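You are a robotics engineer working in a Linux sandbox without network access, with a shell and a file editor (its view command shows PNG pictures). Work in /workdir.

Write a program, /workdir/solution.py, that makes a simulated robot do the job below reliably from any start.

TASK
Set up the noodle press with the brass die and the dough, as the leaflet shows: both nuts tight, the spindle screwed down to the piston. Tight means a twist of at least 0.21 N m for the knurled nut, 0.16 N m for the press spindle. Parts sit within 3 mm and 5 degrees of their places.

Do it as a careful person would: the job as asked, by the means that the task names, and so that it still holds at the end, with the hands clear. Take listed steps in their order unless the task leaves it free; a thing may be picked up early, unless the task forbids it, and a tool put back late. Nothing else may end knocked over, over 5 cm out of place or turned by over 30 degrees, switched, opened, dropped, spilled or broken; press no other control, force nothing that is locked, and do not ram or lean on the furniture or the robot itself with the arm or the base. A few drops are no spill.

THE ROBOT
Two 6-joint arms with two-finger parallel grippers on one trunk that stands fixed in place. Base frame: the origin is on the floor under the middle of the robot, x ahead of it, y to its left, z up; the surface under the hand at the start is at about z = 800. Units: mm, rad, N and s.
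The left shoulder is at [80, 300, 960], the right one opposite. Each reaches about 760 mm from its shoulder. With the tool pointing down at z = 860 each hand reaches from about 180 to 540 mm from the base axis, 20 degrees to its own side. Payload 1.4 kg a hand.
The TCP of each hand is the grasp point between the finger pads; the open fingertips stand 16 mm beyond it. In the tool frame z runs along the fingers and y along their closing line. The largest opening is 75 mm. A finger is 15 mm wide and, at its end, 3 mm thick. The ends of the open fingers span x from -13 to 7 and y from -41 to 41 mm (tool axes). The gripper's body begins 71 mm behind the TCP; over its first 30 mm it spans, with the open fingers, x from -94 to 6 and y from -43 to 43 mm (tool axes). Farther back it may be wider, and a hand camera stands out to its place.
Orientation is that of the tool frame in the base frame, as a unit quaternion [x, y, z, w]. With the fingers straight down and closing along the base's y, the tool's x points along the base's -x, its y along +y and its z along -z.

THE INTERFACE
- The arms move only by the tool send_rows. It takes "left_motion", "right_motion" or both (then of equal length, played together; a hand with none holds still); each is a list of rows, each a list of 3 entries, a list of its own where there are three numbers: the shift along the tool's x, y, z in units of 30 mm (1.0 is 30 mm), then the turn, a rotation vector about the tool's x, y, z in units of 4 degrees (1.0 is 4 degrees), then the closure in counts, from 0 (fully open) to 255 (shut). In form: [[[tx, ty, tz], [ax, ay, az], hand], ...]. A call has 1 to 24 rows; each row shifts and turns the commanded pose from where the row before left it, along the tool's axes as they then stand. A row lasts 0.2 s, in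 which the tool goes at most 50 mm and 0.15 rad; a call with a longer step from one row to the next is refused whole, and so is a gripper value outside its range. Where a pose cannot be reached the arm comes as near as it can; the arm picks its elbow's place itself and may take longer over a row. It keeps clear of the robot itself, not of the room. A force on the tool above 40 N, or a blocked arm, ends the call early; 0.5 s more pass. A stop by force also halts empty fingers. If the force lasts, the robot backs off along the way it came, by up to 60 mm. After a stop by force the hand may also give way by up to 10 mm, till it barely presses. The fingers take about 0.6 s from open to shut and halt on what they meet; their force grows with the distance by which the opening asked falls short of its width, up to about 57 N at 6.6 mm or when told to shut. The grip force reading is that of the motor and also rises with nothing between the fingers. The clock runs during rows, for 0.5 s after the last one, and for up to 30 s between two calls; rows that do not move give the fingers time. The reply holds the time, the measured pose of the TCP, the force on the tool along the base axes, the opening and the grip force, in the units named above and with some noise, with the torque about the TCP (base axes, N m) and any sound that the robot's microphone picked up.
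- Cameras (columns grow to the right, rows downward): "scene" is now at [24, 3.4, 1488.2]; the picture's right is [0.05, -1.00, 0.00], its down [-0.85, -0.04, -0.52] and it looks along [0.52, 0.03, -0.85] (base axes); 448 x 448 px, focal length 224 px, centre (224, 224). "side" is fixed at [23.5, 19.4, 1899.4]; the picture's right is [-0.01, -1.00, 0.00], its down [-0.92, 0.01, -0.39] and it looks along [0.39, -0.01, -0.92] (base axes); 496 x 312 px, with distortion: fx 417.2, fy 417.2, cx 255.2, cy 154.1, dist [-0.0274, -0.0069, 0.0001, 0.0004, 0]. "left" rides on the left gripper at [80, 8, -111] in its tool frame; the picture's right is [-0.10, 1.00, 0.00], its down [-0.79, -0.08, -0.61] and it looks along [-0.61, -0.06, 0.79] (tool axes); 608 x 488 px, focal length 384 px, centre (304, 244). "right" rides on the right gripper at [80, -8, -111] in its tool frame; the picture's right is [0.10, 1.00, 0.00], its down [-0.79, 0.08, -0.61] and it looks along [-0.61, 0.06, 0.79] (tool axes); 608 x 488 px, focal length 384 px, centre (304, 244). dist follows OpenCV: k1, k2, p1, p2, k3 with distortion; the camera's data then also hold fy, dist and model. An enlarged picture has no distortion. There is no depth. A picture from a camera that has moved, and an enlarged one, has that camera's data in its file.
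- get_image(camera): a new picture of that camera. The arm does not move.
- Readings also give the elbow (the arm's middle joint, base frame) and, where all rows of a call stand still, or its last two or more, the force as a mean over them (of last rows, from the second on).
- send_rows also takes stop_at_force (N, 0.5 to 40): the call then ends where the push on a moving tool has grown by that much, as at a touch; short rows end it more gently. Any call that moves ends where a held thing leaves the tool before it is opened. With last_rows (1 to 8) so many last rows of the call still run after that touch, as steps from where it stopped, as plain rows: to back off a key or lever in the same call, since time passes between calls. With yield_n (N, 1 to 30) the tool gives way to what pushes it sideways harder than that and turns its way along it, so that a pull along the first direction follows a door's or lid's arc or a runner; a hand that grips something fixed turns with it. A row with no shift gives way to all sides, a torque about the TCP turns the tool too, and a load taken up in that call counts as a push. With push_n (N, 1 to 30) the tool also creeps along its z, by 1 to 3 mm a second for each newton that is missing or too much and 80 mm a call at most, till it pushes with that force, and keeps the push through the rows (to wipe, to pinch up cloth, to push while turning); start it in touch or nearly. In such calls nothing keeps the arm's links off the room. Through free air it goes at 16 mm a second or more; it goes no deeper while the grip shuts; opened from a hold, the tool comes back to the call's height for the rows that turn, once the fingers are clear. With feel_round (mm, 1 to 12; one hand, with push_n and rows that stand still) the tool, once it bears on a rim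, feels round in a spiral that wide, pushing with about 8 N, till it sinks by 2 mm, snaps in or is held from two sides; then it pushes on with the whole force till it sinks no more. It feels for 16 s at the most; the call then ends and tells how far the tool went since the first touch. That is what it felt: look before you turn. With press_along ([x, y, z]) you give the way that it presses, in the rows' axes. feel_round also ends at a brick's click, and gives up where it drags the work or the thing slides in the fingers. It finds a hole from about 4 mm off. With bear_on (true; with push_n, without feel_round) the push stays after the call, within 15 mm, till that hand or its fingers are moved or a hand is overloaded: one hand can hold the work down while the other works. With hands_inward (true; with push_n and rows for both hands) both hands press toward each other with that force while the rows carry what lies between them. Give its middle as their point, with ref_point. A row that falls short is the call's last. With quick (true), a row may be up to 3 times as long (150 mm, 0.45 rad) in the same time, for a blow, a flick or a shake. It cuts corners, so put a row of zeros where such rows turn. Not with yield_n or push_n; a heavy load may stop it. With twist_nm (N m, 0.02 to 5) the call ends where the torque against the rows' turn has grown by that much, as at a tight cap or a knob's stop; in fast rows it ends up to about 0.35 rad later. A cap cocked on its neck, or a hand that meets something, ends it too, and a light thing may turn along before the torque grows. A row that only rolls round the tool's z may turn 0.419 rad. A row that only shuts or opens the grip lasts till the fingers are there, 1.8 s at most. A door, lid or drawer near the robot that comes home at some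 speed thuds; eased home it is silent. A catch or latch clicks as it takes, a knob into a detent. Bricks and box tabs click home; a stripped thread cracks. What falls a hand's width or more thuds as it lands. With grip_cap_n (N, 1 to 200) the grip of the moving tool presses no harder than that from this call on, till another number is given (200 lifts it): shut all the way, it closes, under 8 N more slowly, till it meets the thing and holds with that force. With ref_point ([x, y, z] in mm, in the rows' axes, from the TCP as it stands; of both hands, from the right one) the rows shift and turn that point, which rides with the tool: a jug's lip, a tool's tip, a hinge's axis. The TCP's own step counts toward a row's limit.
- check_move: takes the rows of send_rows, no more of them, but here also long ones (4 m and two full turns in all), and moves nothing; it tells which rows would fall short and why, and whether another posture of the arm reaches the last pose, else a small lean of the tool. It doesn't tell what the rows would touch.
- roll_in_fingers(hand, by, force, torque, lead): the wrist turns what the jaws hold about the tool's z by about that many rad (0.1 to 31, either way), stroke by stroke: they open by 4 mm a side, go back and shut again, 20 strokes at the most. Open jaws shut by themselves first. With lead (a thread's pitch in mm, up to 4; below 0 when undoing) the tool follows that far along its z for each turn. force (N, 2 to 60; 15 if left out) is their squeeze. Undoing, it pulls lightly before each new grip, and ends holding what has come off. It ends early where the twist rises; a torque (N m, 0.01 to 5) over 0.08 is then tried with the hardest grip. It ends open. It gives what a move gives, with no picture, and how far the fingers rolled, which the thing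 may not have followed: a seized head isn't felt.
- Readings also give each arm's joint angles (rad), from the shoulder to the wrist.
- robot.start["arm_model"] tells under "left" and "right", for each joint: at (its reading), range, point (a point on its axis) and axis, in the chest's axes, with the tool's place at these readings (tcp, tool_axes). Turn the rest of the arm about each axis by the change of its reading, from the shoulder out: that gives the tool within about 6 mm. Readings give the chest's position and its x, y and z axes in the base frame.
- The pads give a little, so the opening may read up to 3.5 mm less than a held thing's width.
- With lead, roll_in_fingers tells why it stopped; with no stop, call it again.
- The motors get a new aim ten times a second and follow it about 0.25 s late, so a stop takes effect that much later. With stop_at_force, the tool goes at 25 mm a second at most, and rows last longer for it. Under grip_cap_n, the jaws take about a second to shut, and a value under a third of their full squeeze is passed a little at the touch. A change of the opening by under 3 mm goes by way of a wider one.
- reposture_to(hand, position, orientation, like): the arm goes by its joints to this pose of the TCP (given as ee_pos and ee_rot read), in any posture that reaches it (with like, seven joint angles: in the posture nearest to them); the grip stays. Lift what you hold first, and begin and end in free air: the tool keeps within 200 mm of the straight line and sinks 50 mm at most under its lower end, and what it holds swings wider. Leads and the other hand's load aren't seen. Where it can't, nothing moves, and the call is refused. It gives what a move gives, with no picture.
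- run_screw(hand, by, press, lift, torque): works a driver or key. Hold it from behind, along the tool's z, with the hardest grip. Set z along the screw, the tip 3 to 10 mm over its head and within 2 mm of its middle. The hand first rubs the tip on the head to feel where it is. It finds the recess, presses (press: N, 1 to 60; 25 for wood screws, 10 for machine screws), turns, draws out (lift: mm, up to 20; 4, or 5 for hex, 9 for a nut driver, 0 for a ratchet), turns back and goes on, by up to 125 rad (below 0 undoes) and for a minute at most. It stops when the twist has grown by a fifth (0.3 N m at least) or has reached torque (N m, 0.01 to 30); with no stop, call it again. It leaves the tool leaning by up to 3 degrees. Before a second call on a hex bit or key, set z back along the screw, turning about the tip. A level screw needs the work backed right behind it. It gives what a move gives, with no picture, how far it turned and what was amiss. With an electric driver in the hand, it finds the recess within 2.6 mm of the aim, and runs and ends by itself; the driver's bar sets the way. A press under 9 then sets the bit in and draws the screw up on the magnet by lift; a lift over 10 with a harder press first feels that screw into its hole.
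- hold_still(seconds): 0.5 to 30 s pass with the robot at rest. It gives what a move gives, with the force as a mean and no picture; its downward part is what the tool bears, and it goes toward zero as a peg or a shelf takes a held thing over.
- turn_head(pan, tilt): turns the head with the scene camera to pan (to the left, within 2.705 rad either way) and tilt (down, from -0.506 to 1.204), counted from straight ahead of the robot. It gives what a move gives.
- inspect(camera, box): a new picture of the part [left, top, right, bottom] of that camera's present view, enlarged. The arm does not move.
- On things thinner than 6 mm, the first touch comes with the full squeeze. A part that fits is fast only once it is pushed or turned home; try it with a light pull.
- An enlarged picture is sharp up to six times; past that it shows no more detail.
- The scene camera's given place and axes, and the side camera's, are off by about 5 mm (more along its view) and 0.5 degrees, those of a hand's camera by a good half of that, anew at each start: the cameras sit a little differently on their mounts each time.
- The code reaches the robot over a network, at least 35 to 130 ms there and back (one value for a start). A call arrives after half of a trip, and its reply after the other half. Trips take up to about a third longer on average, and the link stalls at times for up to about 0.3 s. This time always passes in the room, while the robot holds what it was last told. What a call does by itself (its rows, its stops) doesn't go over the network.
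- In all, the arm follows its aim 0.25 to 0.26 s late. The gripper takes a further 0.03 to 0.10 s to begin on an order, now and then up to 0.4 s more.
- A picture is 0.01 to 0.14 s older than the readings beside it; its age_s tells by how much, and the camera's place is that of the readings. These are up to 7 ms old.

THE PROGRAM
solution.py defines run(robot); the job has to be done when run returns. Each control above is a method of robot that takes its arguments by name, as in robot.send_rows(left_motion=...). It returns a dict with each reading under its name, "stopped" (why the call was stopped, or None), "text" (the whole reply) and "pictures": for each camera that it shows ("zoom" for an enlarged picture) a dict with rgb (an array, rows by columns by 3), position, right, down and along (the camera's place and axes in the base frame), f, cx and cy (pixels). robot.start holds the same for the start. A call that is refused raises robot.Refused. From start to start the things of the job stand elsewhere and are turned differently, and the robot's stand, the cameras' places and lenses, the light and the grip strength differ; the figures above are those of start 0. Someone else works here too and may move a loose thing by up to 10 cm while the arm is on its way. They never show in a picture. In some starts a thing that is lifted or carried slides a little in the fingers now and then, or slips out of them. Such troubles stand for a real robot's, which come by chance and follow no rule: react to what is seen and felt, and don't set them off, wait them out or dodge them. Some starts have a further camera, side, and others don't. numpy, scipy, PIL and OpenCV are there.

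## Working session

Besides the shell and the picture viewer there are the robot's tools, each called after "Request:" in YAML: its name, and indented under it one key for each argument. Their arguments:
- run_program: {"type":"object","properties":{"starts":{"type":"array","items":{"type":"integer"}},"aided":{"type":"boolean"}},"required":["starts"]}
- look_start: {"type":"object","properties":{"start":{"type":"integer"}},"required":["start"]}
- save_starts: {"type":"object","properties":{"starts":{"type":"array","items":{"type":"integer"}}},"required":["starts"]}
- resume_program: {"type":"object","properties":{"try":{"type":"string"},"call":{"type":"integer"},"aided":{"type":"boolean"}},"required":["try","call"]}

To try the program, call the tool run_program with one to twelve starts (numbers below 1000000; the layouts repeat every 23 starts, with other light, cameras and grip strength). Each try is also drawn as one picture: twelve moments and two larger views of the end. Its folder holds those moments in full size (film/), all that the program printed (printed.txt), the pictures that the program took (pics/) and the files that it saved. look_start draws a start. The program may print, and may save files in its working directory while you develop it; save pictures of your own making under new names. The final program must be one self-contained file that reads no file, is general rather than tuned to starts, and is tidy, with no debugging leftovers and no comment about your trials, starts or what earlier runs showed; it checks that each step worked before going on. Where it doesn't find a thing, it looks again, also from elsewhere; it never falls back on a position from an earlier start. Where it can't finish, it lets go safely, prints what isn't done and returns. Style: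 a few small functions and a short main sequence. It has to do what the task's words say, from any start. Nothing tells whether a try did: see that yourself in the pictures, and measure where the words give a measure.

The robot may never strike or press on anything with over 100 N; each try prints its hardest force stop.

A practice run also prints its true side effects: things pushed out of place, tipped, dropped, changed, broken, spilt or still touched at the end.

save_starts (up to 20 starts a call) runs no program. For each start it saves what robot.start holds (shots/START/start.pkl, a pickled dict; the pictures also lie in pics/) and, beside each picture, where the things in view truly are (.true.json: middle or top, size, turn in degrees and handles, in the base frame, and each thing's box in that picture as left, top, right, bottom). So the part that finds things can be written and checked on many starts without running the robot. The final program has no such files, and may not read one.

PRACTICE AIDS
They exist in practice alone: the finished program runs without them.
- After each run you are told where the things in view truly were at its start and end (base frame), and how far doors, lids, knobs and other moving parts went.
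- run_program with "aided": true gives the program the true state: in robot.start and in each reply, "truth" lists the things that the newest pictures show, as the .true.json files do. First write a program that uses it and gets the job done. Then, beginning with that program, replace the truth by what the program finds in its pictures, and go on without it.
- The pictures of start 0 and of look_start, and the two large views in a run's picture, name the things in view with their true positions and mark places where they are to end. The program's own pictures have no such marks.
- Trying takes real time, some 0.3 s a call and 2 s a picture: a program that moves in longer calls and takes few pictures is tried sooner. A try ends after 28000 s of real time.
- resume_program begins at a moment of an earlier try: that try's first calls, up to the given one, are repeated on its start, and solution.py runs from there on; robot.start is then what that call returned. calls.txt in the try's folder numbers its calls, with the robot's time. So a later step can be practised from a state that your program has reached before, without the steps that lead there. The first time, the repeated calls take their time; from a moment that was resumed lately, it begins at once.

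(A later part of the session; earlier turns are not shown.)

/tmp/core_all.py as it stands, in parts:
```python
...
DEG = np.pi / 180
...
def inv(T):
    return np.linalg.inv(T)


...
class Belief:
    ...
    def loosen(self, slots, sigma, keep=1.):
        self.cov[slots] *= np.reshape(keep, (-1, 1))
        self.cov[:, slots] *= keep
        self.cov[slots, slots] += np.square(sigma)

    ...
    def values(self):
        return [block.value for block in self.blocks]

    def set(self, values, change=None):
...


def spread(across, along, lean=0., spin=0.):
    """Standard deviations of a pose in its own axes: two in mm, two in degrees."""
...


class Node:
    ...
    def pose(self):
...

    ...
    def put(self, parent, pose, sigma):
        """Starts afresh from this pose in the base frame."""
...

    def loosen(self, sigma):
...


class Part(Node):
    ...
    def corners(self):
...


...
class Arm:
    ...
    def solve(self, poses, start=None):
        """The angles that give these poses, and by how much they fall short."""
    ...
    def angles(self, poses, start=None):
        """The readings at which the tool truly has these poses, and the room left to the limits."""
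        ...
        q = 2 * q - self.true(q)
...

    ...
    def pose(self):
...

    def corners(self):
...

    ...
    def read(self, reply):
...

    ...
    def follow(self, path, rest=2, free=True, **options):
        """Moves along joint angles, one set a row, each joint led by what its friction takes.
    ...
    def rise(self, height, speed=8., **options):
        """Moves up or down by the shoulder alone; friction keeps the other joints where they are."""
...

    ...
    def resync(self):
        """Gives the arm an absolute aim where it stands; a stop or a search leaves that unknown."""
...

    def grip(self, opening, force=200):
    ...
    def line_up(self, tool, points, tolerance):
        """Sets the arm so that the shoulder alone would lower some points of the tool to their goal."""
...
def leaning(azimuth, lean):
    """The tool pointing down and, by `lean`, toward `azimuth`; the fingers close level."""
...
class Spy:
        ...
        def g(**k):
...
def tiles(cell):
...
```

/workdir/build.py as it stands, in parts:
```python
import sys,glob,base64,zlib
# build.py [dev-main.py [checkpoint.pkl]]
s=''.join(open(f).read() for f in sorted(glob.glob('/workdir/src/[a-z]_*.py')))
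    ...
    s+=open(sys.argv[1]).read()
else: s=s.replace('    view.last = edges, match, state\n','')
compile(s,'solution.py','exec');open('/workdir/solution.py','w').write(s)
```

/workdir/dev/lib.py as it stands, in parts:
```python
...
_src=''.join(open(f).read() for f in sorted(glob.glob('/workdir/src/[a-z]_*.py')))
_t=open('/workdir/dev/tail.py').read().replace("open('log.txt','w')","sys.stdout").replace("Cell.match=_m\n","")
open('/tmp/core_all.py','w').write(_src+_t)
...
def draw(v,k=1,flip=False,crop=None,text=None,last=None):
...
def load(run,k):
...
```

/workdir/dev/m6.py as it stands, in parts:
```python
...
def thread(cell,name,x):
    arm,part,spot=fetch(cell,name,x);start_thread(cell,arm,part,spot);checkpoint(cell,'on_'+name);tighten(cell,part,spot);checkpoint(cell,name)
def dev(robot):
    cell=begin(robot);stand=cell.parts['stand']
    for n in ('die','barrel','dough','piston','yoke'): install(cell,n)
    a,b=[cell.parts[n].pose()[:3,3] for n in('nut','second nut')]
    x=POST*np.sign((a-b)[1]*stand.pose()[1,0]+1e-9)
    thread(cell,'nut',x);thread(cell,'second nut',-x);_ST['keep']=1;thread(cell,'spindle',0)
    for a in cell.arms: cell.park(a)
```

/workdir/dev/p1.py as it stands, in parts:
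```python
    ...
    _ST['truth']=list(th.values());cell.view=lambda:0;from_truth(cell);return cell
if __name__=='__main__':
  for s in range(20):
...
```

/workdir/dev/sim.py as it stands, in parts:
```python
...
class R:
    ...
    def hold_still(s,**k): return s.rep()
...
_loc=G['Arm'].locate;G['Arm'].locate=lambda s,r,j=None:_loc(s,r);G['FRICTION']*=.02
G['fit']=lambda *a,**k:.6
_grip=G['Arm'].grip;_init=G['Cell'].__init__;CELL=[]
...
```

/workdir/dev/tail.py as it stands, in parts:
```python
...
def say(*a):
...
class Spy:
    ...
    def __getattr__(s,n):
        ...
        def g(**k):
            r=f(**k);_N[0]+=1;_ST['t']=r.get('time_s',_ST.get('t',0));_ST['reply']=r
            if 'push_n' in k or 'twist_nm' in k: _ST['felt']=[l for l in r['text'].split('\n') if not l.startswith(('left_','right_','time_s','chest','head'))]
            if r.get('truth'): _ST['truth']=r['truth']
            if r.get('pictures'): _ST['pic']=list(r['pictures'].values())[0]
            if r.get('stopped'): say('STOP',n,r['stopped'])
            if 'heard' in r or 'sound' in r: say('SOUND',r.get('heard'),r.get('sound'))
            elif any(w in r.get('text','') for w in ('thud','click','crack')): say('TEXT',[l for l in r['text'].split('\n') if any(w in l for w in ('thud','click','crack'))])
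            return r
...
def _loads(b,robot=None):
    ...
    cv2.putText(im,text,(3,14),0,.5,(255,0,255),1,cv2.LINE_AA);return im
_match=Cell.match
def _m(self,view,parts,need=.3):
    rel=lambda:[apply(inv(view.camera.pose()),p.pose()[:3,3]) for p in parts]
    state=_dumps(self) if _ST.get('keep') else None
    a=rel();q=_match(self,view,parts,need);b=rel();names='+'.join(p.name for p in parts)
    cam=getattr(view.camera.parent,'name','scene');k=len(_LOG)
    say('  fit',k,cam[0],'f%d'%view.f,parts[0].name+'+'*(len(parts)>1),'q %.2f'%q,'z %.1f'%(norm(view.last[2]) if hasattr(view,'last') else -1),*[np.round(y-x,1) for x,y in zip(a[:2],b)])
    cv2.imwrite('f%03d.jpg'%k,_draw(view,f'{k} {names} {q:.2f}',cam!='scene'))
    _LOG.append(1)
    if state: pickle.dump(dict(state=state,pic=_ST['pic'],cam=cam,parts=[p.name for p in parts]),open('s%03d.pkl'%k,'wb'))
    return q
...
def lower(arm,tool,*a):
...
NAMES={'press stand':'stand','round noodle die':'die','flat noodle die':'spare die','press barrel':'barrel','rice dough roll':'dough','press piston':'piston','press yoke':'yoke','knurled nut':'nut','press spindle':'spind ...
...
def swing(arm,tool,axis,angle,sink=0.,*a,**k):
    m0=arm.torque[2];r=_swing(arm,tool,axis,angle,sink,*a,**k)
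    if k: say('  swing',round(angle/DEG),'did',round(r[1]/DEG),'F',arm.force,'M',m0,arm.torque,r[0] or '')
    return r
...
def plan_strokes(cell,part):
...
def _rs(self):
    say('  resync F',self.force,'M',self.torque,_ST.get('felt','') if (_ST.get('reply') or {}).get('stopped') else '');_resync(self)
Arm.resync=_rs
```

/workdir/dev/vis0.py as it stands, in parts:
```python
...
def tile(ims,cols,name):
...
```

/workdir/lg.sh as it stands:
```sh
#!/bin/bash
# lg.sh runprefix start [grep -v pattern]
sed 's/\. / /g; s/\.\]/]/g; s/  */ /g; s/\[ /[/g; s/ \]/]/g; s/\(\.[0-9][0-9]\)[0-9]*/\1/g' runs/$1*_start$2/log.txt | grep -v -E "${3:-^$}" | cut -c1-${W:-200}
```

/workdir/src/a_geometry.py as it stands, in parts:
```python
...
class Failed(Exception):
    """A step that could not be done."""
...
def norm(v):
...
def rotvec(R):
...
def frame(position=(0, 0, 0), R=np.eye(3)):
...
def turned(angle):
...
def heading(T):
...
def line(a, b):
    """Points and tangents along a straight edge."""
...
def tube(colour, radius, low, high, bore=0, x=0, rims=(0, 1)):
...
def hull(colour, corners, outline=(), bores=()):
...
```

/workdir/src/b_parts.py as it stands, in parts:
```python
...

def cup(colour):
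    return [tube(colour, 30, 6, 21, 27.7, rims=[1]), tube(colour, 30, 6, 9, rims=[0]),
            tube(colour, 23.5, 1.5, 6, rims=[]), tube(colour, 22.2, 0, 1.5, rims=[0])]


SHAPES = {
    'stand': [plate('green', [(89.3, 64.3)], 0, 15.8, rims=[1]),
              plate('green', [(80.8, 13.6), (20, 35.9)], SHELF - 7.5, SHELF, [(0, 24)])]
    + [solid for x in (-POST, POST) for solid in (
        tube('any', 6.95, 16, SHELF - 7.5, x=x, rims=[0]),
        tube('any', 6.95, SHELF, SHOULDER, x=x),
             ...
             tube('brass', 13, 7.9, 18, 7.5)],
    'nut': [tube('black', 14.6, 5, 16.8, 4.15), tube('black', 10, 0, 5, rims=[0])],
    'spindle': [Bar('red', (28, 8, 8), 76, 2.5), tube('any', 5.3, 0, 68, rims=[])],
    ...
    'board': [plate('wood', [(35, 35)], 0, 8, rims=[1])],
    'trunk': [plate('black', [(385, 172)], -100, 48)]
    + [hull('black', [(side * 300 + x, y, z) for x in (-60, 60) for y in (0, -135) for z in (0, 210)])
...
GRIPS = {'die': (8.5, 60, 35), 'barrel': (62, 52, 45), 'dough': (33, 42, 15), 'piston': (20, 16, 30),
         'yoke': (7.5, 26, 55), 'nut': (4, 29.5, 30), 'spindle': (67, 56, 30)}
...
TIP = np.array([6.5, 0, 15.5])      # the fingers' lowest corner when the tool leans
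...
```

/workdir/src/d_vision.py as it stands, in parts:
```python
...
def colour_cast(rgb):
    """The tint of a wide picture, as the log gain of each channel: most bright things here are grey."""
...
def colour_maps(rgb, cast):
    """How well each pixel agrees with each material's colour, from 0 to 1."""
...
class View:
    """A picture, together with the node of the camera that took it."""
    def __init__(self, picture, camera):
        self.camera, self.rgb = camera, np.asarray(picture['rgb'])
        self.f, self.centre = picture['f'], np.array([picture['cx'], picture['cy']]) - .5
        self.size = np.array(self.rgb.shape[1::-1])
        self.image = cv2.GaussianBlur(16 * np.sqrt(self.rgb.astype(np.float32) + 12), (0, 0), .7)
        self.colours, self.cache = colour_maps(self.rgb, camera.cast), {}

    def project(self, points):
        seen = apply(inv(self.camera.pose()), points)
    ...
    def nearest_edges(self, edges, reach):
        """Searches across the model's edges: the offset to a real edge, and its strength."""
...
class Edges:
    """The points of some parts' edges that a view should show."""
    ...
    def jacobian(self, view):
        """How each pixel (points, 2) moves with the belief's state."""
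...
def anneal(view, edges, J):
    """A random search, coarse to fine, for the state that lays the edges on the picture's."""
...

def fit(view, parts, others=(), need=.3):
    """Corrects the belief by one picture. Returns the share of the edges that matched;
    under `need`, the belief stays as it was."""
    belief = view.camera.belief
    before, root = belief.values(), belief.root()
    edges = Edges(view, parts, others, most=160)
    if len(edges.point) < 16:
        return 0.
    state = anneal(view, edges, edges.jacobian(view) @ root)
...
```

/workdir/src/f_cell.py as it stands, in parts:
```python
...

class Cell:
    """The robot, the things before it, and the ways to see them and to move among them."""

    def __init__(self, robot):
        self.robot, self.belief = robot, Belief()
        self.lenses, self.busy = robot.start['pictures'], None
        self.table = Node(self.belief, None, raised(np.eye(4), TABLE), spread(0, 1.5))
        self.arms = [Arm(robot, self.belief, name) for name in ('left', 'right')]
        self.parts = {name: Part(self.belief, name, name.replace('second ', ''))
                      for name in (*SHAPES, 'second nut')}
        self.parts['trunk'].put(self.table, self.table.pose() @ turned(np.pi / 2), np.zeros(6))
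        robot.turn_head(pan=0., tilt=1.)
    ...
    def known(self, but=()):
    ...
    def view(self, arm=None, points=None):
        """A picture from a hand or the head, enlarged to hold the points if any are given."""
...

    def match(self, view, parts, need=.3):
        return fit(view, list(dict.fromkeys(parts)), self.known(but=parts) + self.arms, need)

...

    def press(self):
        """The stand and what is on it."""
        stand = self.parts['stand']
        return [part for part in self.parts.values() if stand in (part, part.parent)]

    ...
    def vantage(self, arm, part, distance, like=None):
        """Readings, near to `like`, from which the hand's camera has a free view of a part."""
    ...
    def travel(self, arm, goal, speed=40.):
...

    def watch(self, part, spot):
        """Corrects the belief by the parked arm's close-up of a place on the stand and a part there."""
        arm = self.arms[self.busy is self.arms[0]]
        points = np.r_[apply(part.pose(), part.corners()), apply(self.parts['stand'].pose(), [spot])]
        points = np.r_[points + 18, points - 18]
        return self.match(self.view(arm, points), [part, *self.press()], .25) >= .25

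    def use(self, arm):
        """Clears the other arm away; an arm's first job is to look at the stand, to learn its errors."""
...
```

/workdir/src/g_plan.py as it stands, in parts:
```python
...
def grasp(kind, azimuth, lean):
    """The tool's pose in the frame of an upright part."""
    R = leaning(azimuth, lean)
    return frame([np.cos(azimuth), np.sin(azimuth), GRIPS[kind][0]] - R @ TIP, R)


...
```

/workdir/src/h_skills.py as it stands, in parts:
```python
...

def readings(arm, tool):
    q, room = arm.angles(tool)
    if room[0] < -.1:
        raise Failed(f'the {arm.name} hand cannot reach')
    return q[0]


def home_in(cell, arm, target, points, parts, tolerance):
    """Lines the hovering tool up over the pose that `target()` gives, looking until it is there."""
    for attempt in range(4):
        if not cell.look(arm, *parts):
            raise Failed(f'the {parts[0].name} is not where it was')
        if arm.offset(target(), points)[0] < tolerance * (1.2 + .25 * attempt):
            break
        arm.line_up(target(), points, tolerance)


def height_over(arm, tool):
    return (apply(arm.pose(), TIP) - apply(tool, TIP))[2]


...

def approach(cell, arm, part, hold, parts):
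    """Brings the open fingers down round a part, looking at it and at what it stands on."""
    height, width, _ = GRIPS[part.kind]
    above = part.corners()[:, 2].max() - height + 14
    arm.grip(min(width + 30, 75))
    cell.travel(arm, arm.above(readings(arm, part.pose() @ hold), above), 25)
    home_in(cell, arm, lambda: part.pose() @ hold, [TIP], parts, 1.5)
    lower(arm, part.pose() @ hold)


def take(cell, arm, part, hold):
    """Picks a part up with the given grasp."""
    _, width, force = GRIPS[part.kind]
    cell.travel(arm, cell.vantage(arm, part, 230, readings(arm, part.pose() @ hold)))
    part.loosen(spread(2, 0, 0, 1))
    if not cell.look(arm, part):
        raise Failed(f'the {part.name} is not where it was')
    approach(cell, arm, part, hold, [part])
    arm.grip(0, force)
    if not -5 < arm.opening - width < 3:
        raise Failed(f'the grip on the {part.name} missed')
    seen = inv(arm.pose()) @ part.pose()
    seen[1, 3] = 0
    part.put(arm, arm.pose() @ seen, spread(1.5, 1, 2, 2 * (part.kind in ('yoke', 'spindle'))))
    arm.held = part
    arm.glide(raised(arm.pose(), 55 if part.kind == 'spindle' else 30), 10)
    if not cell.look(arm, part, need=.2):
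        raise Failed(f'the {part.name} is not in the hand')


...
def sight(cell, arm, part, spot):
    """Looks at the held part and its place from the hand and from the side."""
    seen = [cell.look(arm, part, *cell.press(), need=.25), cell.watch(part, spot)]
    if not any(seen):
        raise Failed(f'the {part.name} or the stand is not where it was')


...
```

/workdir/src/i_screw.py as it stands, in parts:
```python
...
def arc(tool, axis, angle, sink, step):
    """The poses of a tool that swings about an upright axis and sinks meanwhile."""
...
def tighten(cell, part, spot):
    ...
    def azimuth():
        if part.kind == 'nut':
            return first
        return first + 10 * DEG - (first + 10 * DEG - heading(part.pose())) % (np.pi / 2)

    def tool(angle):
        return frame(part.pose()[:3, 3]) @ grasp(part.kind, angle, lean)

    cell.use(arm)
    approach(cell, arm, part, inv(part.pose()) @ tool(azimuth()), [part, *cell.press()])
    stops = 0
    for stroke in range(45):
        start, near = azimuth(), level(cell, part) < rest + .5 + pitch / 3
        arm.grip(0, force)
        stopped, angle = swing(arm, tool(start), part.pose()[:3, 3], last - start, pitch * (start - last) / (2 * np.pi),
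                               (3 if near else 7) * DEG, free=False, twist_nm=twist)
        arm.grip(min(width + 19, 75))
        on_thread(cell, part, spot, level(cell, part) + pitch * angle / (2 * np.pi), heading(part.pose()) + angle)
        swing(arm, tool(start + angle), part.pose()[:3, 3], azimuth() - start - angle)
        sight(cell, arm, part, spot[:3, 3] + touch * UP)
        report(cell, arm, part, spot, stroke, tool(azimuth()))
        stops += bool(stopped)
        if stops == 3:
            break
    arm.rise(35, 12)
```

View /workdir/v/a.png

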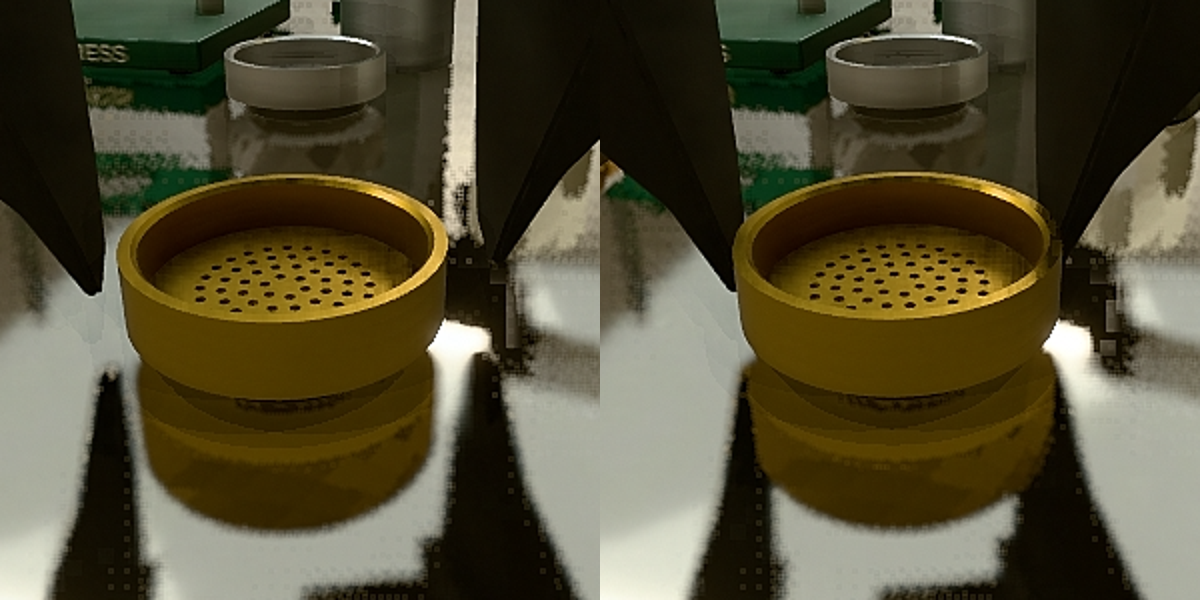

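```bash
cd /workdir; python3 - <<'E'
p='src/d_vision.py';s=open(p).read()
a=s.index('def fit(')
s=s[:a]+'''def align(view, parts, others, root):
    """The state that best explains a picture, given the root of its covariance: the shares of all
    edges and of the first part's that match, the change of state, and the information gained."""
    belief = view.camera.belief
    before, edges = belief.values(), Edges(view, parts, others, most=160)
    if len(edges.point) < 16:
        return 0., 0., None, None
    state = anneal(view, edges, edges.jacobian(view) @ root)
    for reach in (4, 3, 2.5, 2, 2):
        belief.set(before, root @ state)
        edges = Edges(view, parts, others)
        if len(edges.point) < 16:
            belief.set(before)
            return 0., 0., None, None
        slack = np.hypot(.3, .15 * edges.scale)                 # the models' own error, pixels
        reach += round(2 * np.median(slack) - .8)
        offset, strength = view.nearest_edges(edges, reach)
        match = strength / (1 + (offset / (.35 * reach)) ** 2) ** 2
        fellows = np.bincount(edges.group, match)[edges.group]
        weight = match / (.5 / np.minimum(edges.stretch, 1) + .5 * fellows * slack ** 2)
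        rates = (edges.normal[:, :, None] * edges.jacobian(view)).sum(1)
        J = rates @ root
        state = np.linalg.solve(J.T @ (weight[:, None] * J) + np.eye(len(state)),
                                J.T @ (weight * (offset + J @ state)))
    belief.set(before)
    view.tries.append((edges, match, state))
    own = match[edges.owner == 0]
    return match.mean(), own.sum() / max(len(own), 16), root @ state, rates.T @ (weight[:, None] * rates)


def fit(view, parts, others=(), need=.25, stray=np.zeros(6)):
    """Corrects the belief by one picture, unless fewer edges match than needed. A poor match is
    tried again, allowing for twice the errors and for the first part having strayed.
    Returns the share of the first part's edges that matched."""
    belief = view.camera.belief
    root = belief.root()
    share, own, change, information = align(view, parts, others, root)
    if min(share, own) < .45:
        loose = np.eye(len(root))[:, parts[0].slots] * stray
        second = align(view, parts, others, np.c_[2 * root, loose])
        if second[0] + second[1] > share + own + .12:
            share, own, change, information = second
            root = np.c_[root, loose]
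    view.result = share, own, change
    if share < need:
        return 0.
    belief.set(belief.values(), change)
    belief.cov = root @ np.linalg.solve(root.T @ information @ root + np.eye(root.shape[1]), root.T)
    return own
'''
s=s.replace("self.colours, self.cache = colour_maps(self.rgb, camera.cast), {}\n","self.colours, self.cache = colour_maps(self.rgb, camera.cast), {}\n        self.tries = []\n")
open(p,'w').write(s)
p='build.py';s=open(p).read()
s=s.replace("""s=s.replace('    view.last = edges, match, state\\n','')""","""s=''.join(l for l in s.splitlines(True) if not any(w in l for w in('view.tries','self.tries','view.result')))""")
open(p,'w').write(s)
p='src/b_parts.py';s=open(p).read()
s=s.replace("""'nut': [tube('black', 14.6, 5, 16.8, 4.15), tube('black', 10, 0, 5, rims=[0])],""","""'nut': [tube('black', 14.6, 5, 16, rims=[0]), tube('black', 13.9, 16, 16.8, 4.1, rims=[1]),
            tube('black', 10, 0, 5, rims=[])],""")
open(p,'w').write(s)
p='src/g_plan.py';s=open(p).read()
s=s.replace("""    R = leaning(azimuth, lean)
    return frame([np.cos(azimuth), np.sin(azimuth), GRIPS[kind][0]] - R @ TIP, R)""","""    R, beyond = leaning(azimuth, lean), 7 * (lean - 32 * DEG)
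    return frame([beyond * np.cos(azimuth), beyond * np.sin(azimuth), GRIPS[kind][0]] - R @ TIP, R)""")
open(p,'w').write(s)
p='src/f_cell.py';s=open(p).read()
a=s.index('    def match(');b=s.index('    def press(')
s=s[:a]+'''    def match(self, view, parts, need=.2, stray=np.zeros(6)):
        return fit(view, list(dict.fromkeys(parts)), self.known(but=parts) + self.arms, need, stray)

    def look(self, arm, *parts, stray=np.zeros(6)):
        """Corrects the belief by a hand's picture of these parts; tells whether the first was there."""
        return self.match(self.view(arm), parts, stray=stray) >= SEEN

'''+s[b:]
s=s.replace("def watch(self, part, spot):","def watch(self, part, spot, stray):")
s=s.replace("[part, *self.press()], .25) >= .25","[part, *self.press()], stray=stray) >= SEEN")
s=s.replace("\n\n\nclass Cell:","\nSEEN = .15                              # the share of its edges that a part shows at the least\n\n\nclass Cell:")
open(p,'w').write(s)
p='src/h_skills.py';s=open(p).read()
a=s.index('def home_in(');b=s.index('def height_over')
s=s[:a]+'''def observe(cell, arm, part):
    """Looks at a part that is about to be gripped."""
    if part.parent is cell.parts['stand']:
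        return sight(cell, arm, part, part.value[:3, 3])
    part.loosen(spread(1, .2, 0, .5))
    if not cell.look(arm, part, stray=spread(4, 0, 0, 4)):
        raise Failed(f'the {part.name} is not where it was')


'''+s[b:]
a=s.index('def approach(');b=s.index('    if not -5 <')
s=s[:a]+'''def approach(cell, arm, part, hold):
    """Brings the open fingers down round a part, looking until they are over it."""
    above = part.corners()[:, 2].max() - GRIPS[part.kind][0] + 14
    cell.travel(arm, arm.above(readings(arm, part.pose() @ hold), above), 25)
    for attempt in range(4):
        observe(cell, arm, part)
        if arm.offset(part.pose() @ hold, [TIP])[0] < 1.8 + .4 * attempt:
            break
        arm.line_up(part.pose() @ hold, [TIP], 1.5)
    lower(arm, part.pose() @ hold)


def take(cell, arm, part, hold):
    """Picks a part up with the given grasp."""
    _, width, force = GRIPS[part.kind]
    arm.grip(min(width + 30, 75))
    cell.travel(arm, cell.vantage(arm, part, 230, readings(arm, part.pose() @ hold)))
    observe(cell, arm, part)
    approach(cell, arm, part, hold)
    for opening in (width + 3.5, width - 1.5, 0):       # a quick close could tip the part over
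        arm.grip(opening, force)
'''+s[b:]
s=s.replace("if not cell.look(arm, part, need=.2):","if not cell.look(arm, part, stray=SLIDE):")
s=s.replace("""    seen = [cell.look(arm, part, *cell.press(), need=.25), cell.watch(part, spot)]""","""    seen = [cell.look(arm, part, *cell.press(), stray=SLIDE), cell.watch(part, spot, SLIDE)]""")
s=s.replace("def readings(","SLIDE = spread(4, 4, 6, 3)              # how far a part may slide in the fingers\n\n\ndef readings(")
open(p,'w').write(s)
p='src/i_screw.py';s=open(p).read()
s=s.replace("    approach(cell, arm, part, inv(part.pose()) @ tool(azimuth()), [part, *cell.press()])","    arm.grip(min(width + 19, 75))\n    approach(cell, arm, part, inv(part.pose()) @ tool(azimuth()))")
open(p,'w').write(s)
p='dev/tail.py';s=open(p).read()
s=s.replace("def _m(self,view,parts,need=.3):","def _m(self,view,parts,*A,**K):").replace("q=_match(self,view,parts,need)","q=_match(self,view,parts,*A,**K);_last(view)")
s=s.replace("'q %.2f'%q,'z %.1f'%(norm(view.last[2]) if hasattr(view,'last') else -1)","'q %.2f own %.2f'%view.result[:2],'z %.1f'%(norm(view.last[2]) if hasattr(view,'last') else -1)+'W'*view.wide")
s=s.replace("_match=Cell.match","""def _last(v):
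    v.wide=False
    if v.tries:
        v.last=min(v.tries[-2:],key=lambda t:abs(t[1].mean()-v.result[0]));v.wide=len(v.tries)>1 and v.last is v.tries[-1]
    v.tries=[]
_match=Cell.match""")
s=s.replace("f'{k} {names} {q:.2f}'","f'{k} {parts[0].name} {q:.2f}'").replace("_ST.get('felt','') if (_ST.get('reply') or {}).get('stopped') else ''","''").replace("r[0] or '')","'STOP' if r[0] else '')").replace("say('STOP',n,r['stopped'])","say('STOP',r['stopped'][:70])")
open(p,'w').write(s)
p='dev/sim.py';s=open(p).read()
s=s.replace("G['fit']=lambda *a,**k:.6","def _fit(v,*a,**k): v.result=(.6,.6,0);return .6\nG['fit']=_fit")
open(p,'w').write(s)
m=open('dev/m6.py').read();base=m[:m.index('def dev(')]
open('dev/m7.py','w').write(base+'''def dev(robot):
    cell,_N[0]=_loads(CK,robot);_ST['keep']=1
    for a in cell.arms: a.read(robot.hold_still(seconds=.5))
    thread(cell,'spindle',0)
    probe_twist(cell,cell.parts['spindle'],7)
    probe_twist(cell,cell.parts['nut'],14)
def probe_twist(cell,part,n):
    arm,lean,first,last=plan_strokes(cell,part);cell.use(arm);_,w,f=GRIPS[part.kind]
    if part.kind=='spindle': first=first+10*DEG-(first+10*DEG-heading(part.pose()))%(np.pi/2)
    tool=frame(part.pose()[:3,3])@grasp(part.kind,first,lean);axis=part.pose()[:3,3]
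    arm.grip(min(w+19,75));approach(cell,arm,part,inv(part.pose())@tool);arm.grip(0,f);T=arm.pose()
    for k in range(1,n+1):
        arm.follow(arm.angles(arc(T,axis,-2*k*DEG,0,9),arm.q)[0],rest=3,free=False)
        cell.view();tr=[(t['name'][-3:],t['yaw']) for t in _ST['truth'] if NAMES.get(t['name']) in(part.kind,'stand')]
        say('TW',2*k,'%.1f'%(rotvec(arm.pose()[:3,:3]@T[:3,:3].T)[2]/DEG),arm.torque,arm.force,arm.opening,*tr)
    arm.resync();arm.grip(75);arm.rise(35)
''')
E
cat > dev/c9.py <<'E'
from lib import *
for run in ('018_start12','018_start7','018_start16'):
  out=[]
  for f in sorted(glob.glob(f'/workdir/runs/{run}/s*.pkl')):
    d=pickle.load(open(f,'rb'))
    if d['parts']!=['nut']: continue
    cell=_loads(d['state']);cam=cell.arms[d['cam']=='right'].camera;cam.cast=colour_cast(d['pic']['rgb']);v=View(d['pic'],cam)
    q=cell.match(v,[cell.parts['nut']],stray=spread(4,0,0,4));out.append(round(q,2))
  print(run,*out)
cell,v,ps=load('019_start12',199);print(cell.match(v,ps))
E
(cd dev; python3 c9.py); grep "CHECKPOINT second" runs/019_start12/log.txt; python3 build.py dev/m7.py "runs/019_start12/ck_second nut.pkl"
```

```text
018_start12 0.64 0.59 0.63
018_start7 0.36 0.38 0.48 0.46 0.61
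018_start16 0.52 0.0 0.44 0.41 0.28
0.6075539485061967
 1101 #568 CHECKPOINT second nut
```

Request:
resume_program:
  try: "019_start12"
  call: 568
  aided: true

```text
start 12: the program ran to its end; ended at 1614 s after 250 calls; force stops 0; side effects: none; picture: runs/021_start12/film.png
truly, at the start (base frame, mm): press stand middle [504.0, 50.0, 895.0], turned 64.0 degrees; round noodle die middle [321.0, 1.0, 810.0], turned -88.0 degrees; press barrel middle [545.0, 223.0, 842.0], turned 82.0 degrees; rice dough roll middle [314.0, 113.0, 824.0], turned -147.0 degrees; press piston middle [372.0, 355.0, 817.0], turned 76.0 degrees; press yoke middle [361.0, -162.0, 809.0], turned 149.0 degrees; knurled nut middle [443.0, -336.0, 808.0], turned -72.0 degrees; knurled nut middle [286.0, -277.0, 808.0], turned -124.0 degrees; press spindle middle [597.0, -203.0, 854.0], turned -83.0 degrees; dough board middle [460.0, 310.0, 804.0], turned -86.0 degrees; flat noodle die middle [350.0, 205.0, 810.0], turned -90.0 degrees; spindle block middle [597.0, -203.0, 822.0], turned -98.0 degrees; steel bowl middle [590.0, -545.0, 830.0], turned 90.0 degrees; leaflet middle [742.0, 158.0, 933.0], turned -86.0 degrees; tea towel middle [700.0, 568.0, 803.0]; round chopping block middle [470.0, -710.0, 825.0], turned 90.0 degrees
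truly, at the end (base frame, mm): press stand middle [501.0, 49.0, 895.0], turned 60.0 degrees; round noodle die middle [501.0, 50.0, 889.0], turned -120.0 degrees; press barrel middle [501.0, 50.0, 931.0], turned 129.0 degrees; rice dough roll middle [502.0, 51.0, 913.0], turned -98.0 degrees; press piston middle [501.0, 51.0, 954.0], turned -73.0 degrees; press yoke middle [501.0, 49.0, 984.0], turned -121.0 degrees; knurled nut middle [467.0, -9.0, 991.0], turned 7.0 degrees; knurled nut middle [535.0, 108.0, 991.0], turned -81.0 degrees; press spindle middle [501.0, 49.0, 1015.0], turned -101.0 degrees; spindle block middle [594.0, -204.0, 822.0], turned -98.0 degrees; flat noodle die middle [350.0, 205.0, 810.0], turned -90.0 degrees; dough board middle [460.0, 310.0, 804.0], turned -86.0 degrees; leaflet middle [742.0, 158.0, 933.0], turned -86.0 degrees
truly, parts that move: shiny gas stove cartridge lid turns from 0 (shut) to 105 (open) degrees: -0 at the start, -0 to -0 on the way, -0 at the end
```

```bash
cd /workdir; W=190 ./lg.sh 021 12 'CHECK|lower|line_up' > /tmp/l.txt; sed -n '1,/STROKE 1 /p' /tmp/l.txt | grep -v "TRUTH ('stand"| cut -c1-130; grep -E "STROKE |swing|TW|resync" /tmp/l.txt | tail -n +8 | awk '/STROKE /{printf "%s %s %s %s | ",$4,$6,$8,$10$11$12; next} /swing/{printf "%s/%s %s\n",$4,$6,$NF; next} {print}' | cut -c1-120
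```

```text
 1103 #570 PLAN spindle 0.71 right 68.00
 1110 #572 fit 0 l f383 stand+ q 0.61 own 0.73 z 2.0 [0 -2.2 -1.3] [-0.1 -1.9 -1]
 1112 #573 grip 75 -> 74.7 0.1 F [-0.2 -0.1 -1]
 1116 #575 fit 1 r f383 spindle q 0.56 own 0.56 z 1.2 [1.2 -1.9 0.4]
 1120 #577 fit 2 r f383 spindle q 0.38 own 0.38 z 1.5 [-0.1 -1.6 -1.1]
 1127 #581 grip 59.5 -> 59.8 0.0 F [0.3 -0.4 -1.1]
 1128 #582 grip 54.5 -> 55.5 15.2 F [-0.6 -1.2 0.4]
 1129 #583 grip 0 -> 55.5 25.8 F [-0.4 -0.7 0]
 1131 #585 fit 3 r f383 spindle q 0.48 own 0.48 z 1.9W [-2.3 -1.2 8.7]
 1138 #587 fit 4 r f383 spindle+ q 0.53 own 0.53 z 0.6 [0.5 0.1 -0.1] [-0 0 -0]
 1138 #588 fit 5 l f1702 spindle+ q 0.38 own 0.27 z 2.1 [-0.7 0.6 0.5] [-0.4 0.3 0.2]
 1143 #590 fit 6 r f383 spindle+ q 0.53 own 0.52 z 1.3 [0 0 -0.1] [1.4 -0.3 0.9]
 1143 #591 fit 7 l f1866 spindle+ q 0.38 own 0.33 z 0.8 [-0 -0.1 -0.1] [-0.1 0 0]
 1154 #596 fit 8 r f383 spindle+ q 0.55 own 0.55 z 2.0 [0 -0 0.1] [-1.1 0.2 -0.2]
 1154 #597 fit 9 l f1808 spindle+ q 0.39 own 0.36 z 1.2 [-0.1 0.2 0.1] [-0.2 0.2 0.1]
 1160 #599 fit 10 r f383 spindle+ q 0.45 own 0.53 z 1.8 [0.1 -0.3 -0.1] [0.7 -0.9 -0.7]
 1160 #600 fit 11 l f1910 spindle+ q 0.35 own 0.29 z 0.9 [-0.2 0.1 0.3] [-0.1 0 0.1]
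 1160 #600 PROBE dip 192.9 [0.18 0.96 192.7] tilt 1.0 [-2.5 -0.9 2]
 1160 #601 TRUTH ('indle', [505.0, 51.0], -7.0, 3, 993.0)
 1169 #602 swing -90 did -90 F [-3.1 -4.2 -0.5] M -0.01 [0.01 0 0.07] 
 1169 #603 fit 12 r f383 spindle+ q 0.32 own 0.43 z 1.9 [-0.2 -0.2 0.2] [2.1 1.4 -0.6]
 1169 #604 fit 13 l f1960 spindle+ q 0.41 own 0.27 z 1.3W [0.5 -0.4 -0.1] [-0.1 0.3 0.3]
 1169 #604 PROBE first 194.0 [2.4 -0.27 192.54] tilt 3.4 [-3.1 -4.2 -0.5]
 1169 #605 TRUTH ('indle', [505.0, 49.0], -97.0, 2, 993.0)
 1176 #607 fit 14 r f383 spindle+ q 0.34 own 0.47 z 5.0W [3.4 -0.4 0.5] [-1.1 1.4 2.5]
 1176 #608 fit 15 l f1994 spindle+ q 0.44 own 0.31 z 1.2W [-2.3 1.6 -0.3] [-0.1 0.2 0.3]
 1176 #608 PROBE pull 194.5 [0.8 1.68 191.79] tilt 4.3 [1.6 2.5 -0.5]
 1176 #609 TRUTH ('indle', [505.0, 49.0], -97.0, 2, 994.0)
 1176 #609 resync F [1.6 2.5 -0.5] M [0.02 -0.05 -0.01] 
 1185 #611 grip 75 -> 74.8 0.1 F [-1.2 -1.2 -0.5]
 1186 #613 fit 16 r f383 spindle+ q 0.38 own 0.38 z 2.1 [-0.6 -1 -0.2] [-0.5 -0.4 -0.3]
 1186 #614 fit 17 l f1930 spindle+ q 0.44 own 0.35 z 1.0W [2.1 -2.2 -0.3] [-0 -0 0.2]
 1186 #614 STROKES right [68 80 -10]
 1192 #615 grip 75 -> 74.8 0.1 F [0.5 0.1 -0.5]
 1199 #618 fit 18 r f383 spindle+ q 0.36 own 0.36 z 1.5 [2.9 0.7 4.2] [0.5 0.1 0.5]
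 1199 #619 fit 19 l f1960 spindle+ q 0.41 own 0.21 z 1.1 [-0.1 -0.1 0] [-0.1 -0.1 -0]
 1205 #621 fit 20 r f383 spindle+ q 0.31 own 0.31 z 1.1W [-0.1 -0 4.6] [-0.7 0 0.3]
 1205 #622 fit 21 l f1944 spindle+ q 0.42 own 0.24 z 1.4 [-1.2 1.4 1.8] [-0 0 0]
 1221 #629 grip 0 -> 15.7 26.2 F [-3.8 -2 1]
 1226 #630 swing -96 did -96 F [-2.4 -5.9 -0.1] M -0.01 [0.09 0 0.06] 
 1227 #631 grip 75 -> 74.7 0.0 F [-1.4 -3.4 -0.9]
 1230 #633 fit 22 r f383 spindle+ q 0.50 own 0.52 z 2.2W [-0.6 -1.4 2.2] [0.5 0.5 -1.5]
 1230 #634 fit 23 l f1928 spindle+ q 0.41 own 0.17 z 0.7 [-0.2 0.4 0.6] [-0.1 0.1 0.1]
 1230 #634 STROKE 0 level 191.35 head 172 miss [-1.02 -3.93 -5.74]
 1238 #636 grip 0 -> 55.7 31.6 F [-3.2 -1.5 -1.7]
 1242 #637 swing -92 did -90 F [-6.1 -6.3 -0.4] M -0.04 [0.33 -0.07 0.06] 
 1244 #638 grip 75 -> 74.6 0.1 F [0.6 0.3 0.5]
 1248 #640 fit 24 r f383 spindle+ q 0.43 own 0.32 z 2.7 [0.2 -0.4 -0.8] [-0.2 0 -0.8]
 1248 #641 fit 25 l f1960 spindle+ q 0.40 own 0.35 z 0.9 [-0.1 0.2 0.1] [-0 0.1 0.1]
 1248 #641 STROKE 1 level 189.71 head 83 miss [0.03 -1 -2.88]
2 188.50 -12 [-1.88-1.55-0.99] | -88/-91 0.07]
3 187.10 -102 [-1.61-0.11-2.22] | -88/-87 0.09]
4 185.58 169 [-0.35-1.59-0.66] | -89/-91 0.09]
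5 184.76 78 [-0.371.62-3.63] | -88/-87 0.09]
6 183.76 -10 [-0.240.46-0.01] | -90/-91 0.06]
7 182.26 -99 [-0.450.61-0.86] | -91/-89 0.07]
8 181.27 171 [-0.031.29-0.04] | -91/-91 0.07]
9 179.92 81 [0.04-0.07-0.54] | -91/-89 0.04]
10 178.47 -11 [-1.22-0.680.01] | -89/-91 0.06]
11 177.19 -101 [-1.021.33-2.16] | -89/-88 0.08]
12 176.29 170 [-0.041.90.17] | -90/-91 0.05]
13 173.42 79 [-1.090.290.83] | -89/-89 0.07]
14 172.33 -11 [-0.05-1.42-1.28] |  1489 #724 resync F [-0.3 0.8 2.7] M [0.32 0.03 0.45] 
-89/-88 STOP
15 170.85 -97 [-0.70.061.28] |  1504 #732 resync F [-2.1 -0.7 -2.2] M [0.15 0.08 0.48] 
-93/-1 STOP
16 170.93 -97 [-1.21.41-0.5] |  1518 #740 resync F [-1 -1.1 -2.6] M [0.24 0.18 0.39] 
-93/-1 STOP
17 170.96 -96 [-0.33-1.132.23] |  1551 #759 TW 2 -0.9 [0 0.04 0.43] [4.7 0.3 1.6] 15.4 ('and', 64.0) ('dle', -97.0)
 1552 #761 TW 4 -2.4 [-0.05 0.02 0.73] [6.2 -0.2 0.7] 15.8 ('and', 64.0) ('dle', -97.0)
 1554 #763 TW 6 -3.6 [-0.11 0.15 1.06] [6.7 -0.9 1.1] 16.1 ('and', 64.0) ('dle', -97.0)
 1555 #765 TW 8 -4.9 [-0.19 0.22 1.38] [8 -0.6 -0.3] 16.3 ('and', 64.0) ('dle', -97.0)
 1556 #767 TW 10 -6.5 [-0.05 0.13 1.54] [5.7 -2 0] 17.8 ('and', 63.0) ('dle', -98.0)
 1558 #769 TW 12 -8.0 [-0.09 0.21 1.51] [7.8 -1.6 1.4] 17.9 ('and', 62.0) ('dle', -99.0)
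 1560 #771 TW 14 -9.9 [0.04 0.16 1.43] [6.5 -2.2 0.9] 17.9 ('and', 60.0) ('dle', -101.0)
 1560 #771 resync F [6.5 -2.2 0.9] M [0.04 0.16 1.43] 
 1590 #789 TW 2 -1.3 [0.15 -0.16 0.18] [4.1 0.6 0.5] 29.5 ('and', 60.0) ('nut', 10.0) ('nut', -81.0)
 1592 #791 TW 4 -2.9 [0.2 -0.25 0.23] [4.8 -0.3 0] 29.5 ('and', 60.0) ('nut', 10.0) ('nut', -81.0)
 1594 #793 TW 6 -4.9 [0.21 -0.32 0.24] [3.8 -0.6 1] 29.4 ('and', 60.0) ('nut', 10.0) ('nut', -81.0)
 1595 #795 TW 8 -6.6 [0.23 -0.33 0.27] [2.1 -1.1 0] 29.0 ('and', 60.0) ('nut', 9.0) ('nut', -81.0)
 1597 #797 TW 10 -9.0 [0.13 -0.33 0.09] [2.6 0 0.4] 29.0 ('and', 60.0) ('nut', 9.0) ('nut', -81.0)
 1598 #799 TW 12 -11.0 [-0.01 -0.32 0.06] [3.1 1.4 -0.6] 29.1 ('and', 60.0) ('nut', 9.0) ('nut', -81.0)
 1600 #801 TW 14 -13.0 [0.06 -0.31 0.04] [3.3 1.8 -1.5] 28.8 ('and', 60.0) ('nut', 9.0) ('nut', -81.0)
 1601 #803 TW 16 -14.9 [0.08 -0.24 0.1] [2.1 0.3 0.9] 28.4 ('and', 60.0) ('nut', 9.0) ('nut', -81.0)
 1603 #805 TW 18 -16.5 [0.08 -0.32 0.16] [3 1 -0.8] 28.3 ('and', 60.0) ('nut', 9.0) ('nut', -81.0)
 1604 #807 TW 20 -18.5 [0.12 -0.23 0.27] [3.8 0.4 -0.4] 27.9 ('and', 60.0) ('nut', 9.0) ('nut', -81.0)
 1606 #809 TW 22 -20.5 [0.1 -0.27 0.32] [3.4 1.4 0.7] 27.9 ('and', 60.0) ('nut', 9.0) ('nut', -81.0)
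 1607 #811 TW 24 -22.0 [0.01 -0.26 0.38] [3.5 0 -0.2] 27.9 ('and', 60.0) ('nut', 8.0) ('nut', -81.0)
 1609 #813 TW 26 -24.3 [0.09 -0.21 0.48] [4.1 1.2 -0.2] 28.3 ('and', 60.0) ('nut', 8.0) ('nut', -81.0)
 1610 #815 TW 28 -26.1 [0.03 -0.19 0.45] [5.1 1 -0.3] 28.3 ('and', 60.0) ('nut', 8.0) ('nut', -81.0)
 1610 #815 resync F [5.1 1 -0.3] M [0.03 -0.19 0.45] 
```

```bash
cd /workdir; cat > dev/d1.py <<'E'
from lib import *
ims=[]
for r in ('019_start1','019_start3'):
    d=pickle.load(open(f'../runs/{r}/tiles.pkl','rb'))
    for k in (2,1,0): ims.append(np.ascontiguousarray(d['views'][k][1]['rgb'][...,::-1]));print(d['views'][k][1]['f'],end=' ')
for k in (3,4,5):
    im=d['views'][k][1]['rgb'][...,::-1];ims.append(cv2.resize(im[::-1,::-1] if k>3 else im,(448,360 if k>3 else 448)))
tile(ims,3,'/workdir/v/a.png')
E
cd dev; python3 d1.py
```

```text
555.6 567.3 555.6 564.1 574.4 564.1 
```

View /workdir/v/a.png

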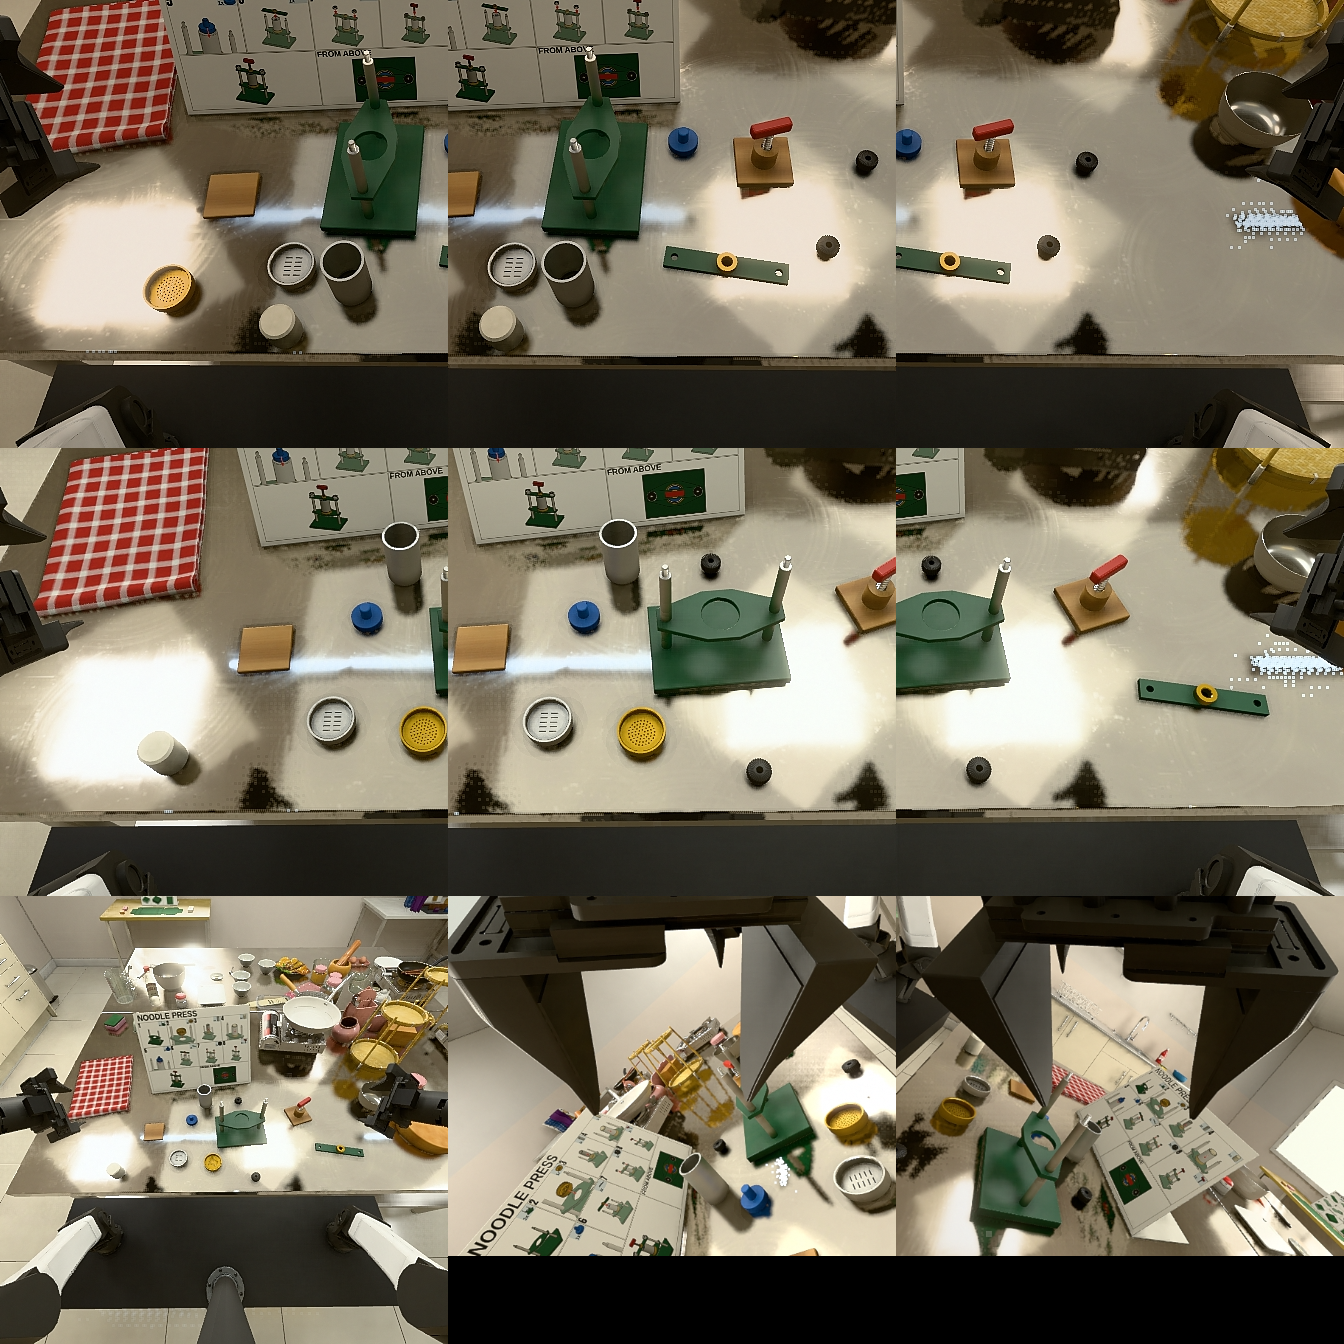

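```bash
cd /workdir; python3 - <<'E'
p='src/b_parts.py';s=open(p).read()
s=s.replace("    'trunk': [","""    'leaflet': [hull('any', [(x, y, z) for x in (-210, 210) for y, z in ((-96, 0), (38, 265), (96, 0))],
                     [line(a, b) for a, b in zip(FACE, np.roll(FACE, 1, 0))])],
    'trunk': [""")
s=s.replace("\n\n\ndef cup(","\nFACE = [(-210, -96, 0), (210, -96, 0), (210, 38, 265), (-210, 38, 265)]     # of the leaflet\n\n\ndef cup(")
open(p,'w').write(s)
E
cat > dev/d2.py <<'E'
from lib import *
def tiles_of(r):
    d=pickle.load(open(f'/workdir/runs/{r}/tiles.pkl','rb'));cell=_loads(d['state'])
    if 'leaflet' not in cell.parts: cell.parts['leaflet']=Part(cell.belief,'leaflet','leaflet')
    views=[View(p,cell.head) for c,p,_ in d['views'][:4]]
    T={(t['name'],tuple(t['centre'])):t for tr in [d['truth']]+[v[2] for v in d['views']] for t in tr or []}
    return cell,views,list(T.values())
if __name__=='__main__':
  sh=[]
  for r in ('019_start1','019_start3','019_start6','019_start12'):
    cell,views,T=tiles_of(r)
    for t in T:
        n={**NAMES,'leaflet':'leaflet'}.get(t['name'])
        if n in('stand','leaflet','barrel'): cell.parts[n].put(cell.table,frame((*t['centre'][:2],800))@turned(t['yaw']*DEG),spread(.5,0,0,.5))
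    print(cell.match(views[1],[cell.parts['stand']]));sh.append((cell,views[3],cell.parts['leaflet']))
  def build(g):
    F=[(-210,g['f'],0),(210,g['f'],0),(210,g['t'],265),(-210,g['t'],265)]
    return [hull('any',[(x,y,z) for x in(-210,210) for y,z in((g['f'],0),(g['t'],265),(96,0))],[line(a,b) for a,b in zip(F,np.roll(F,1,0))])]
  ims=[]
  for cell,v,p in sh:
    SHAPES['leaflet']=build(dict(f=-96,t=38));E=Edges(v,[p]);v.last=E,np.ones(len(E.point)),0;ims.append(draw(v,3,crop=(100,90,300,220)))
  tile(ims,2,'/workdir/v/a.png')
E
cd dev; python3 d2.py
```

```text
0.7289980301831321
0.7063606956246107
0.7240043058085958
0.7716117288824014
```

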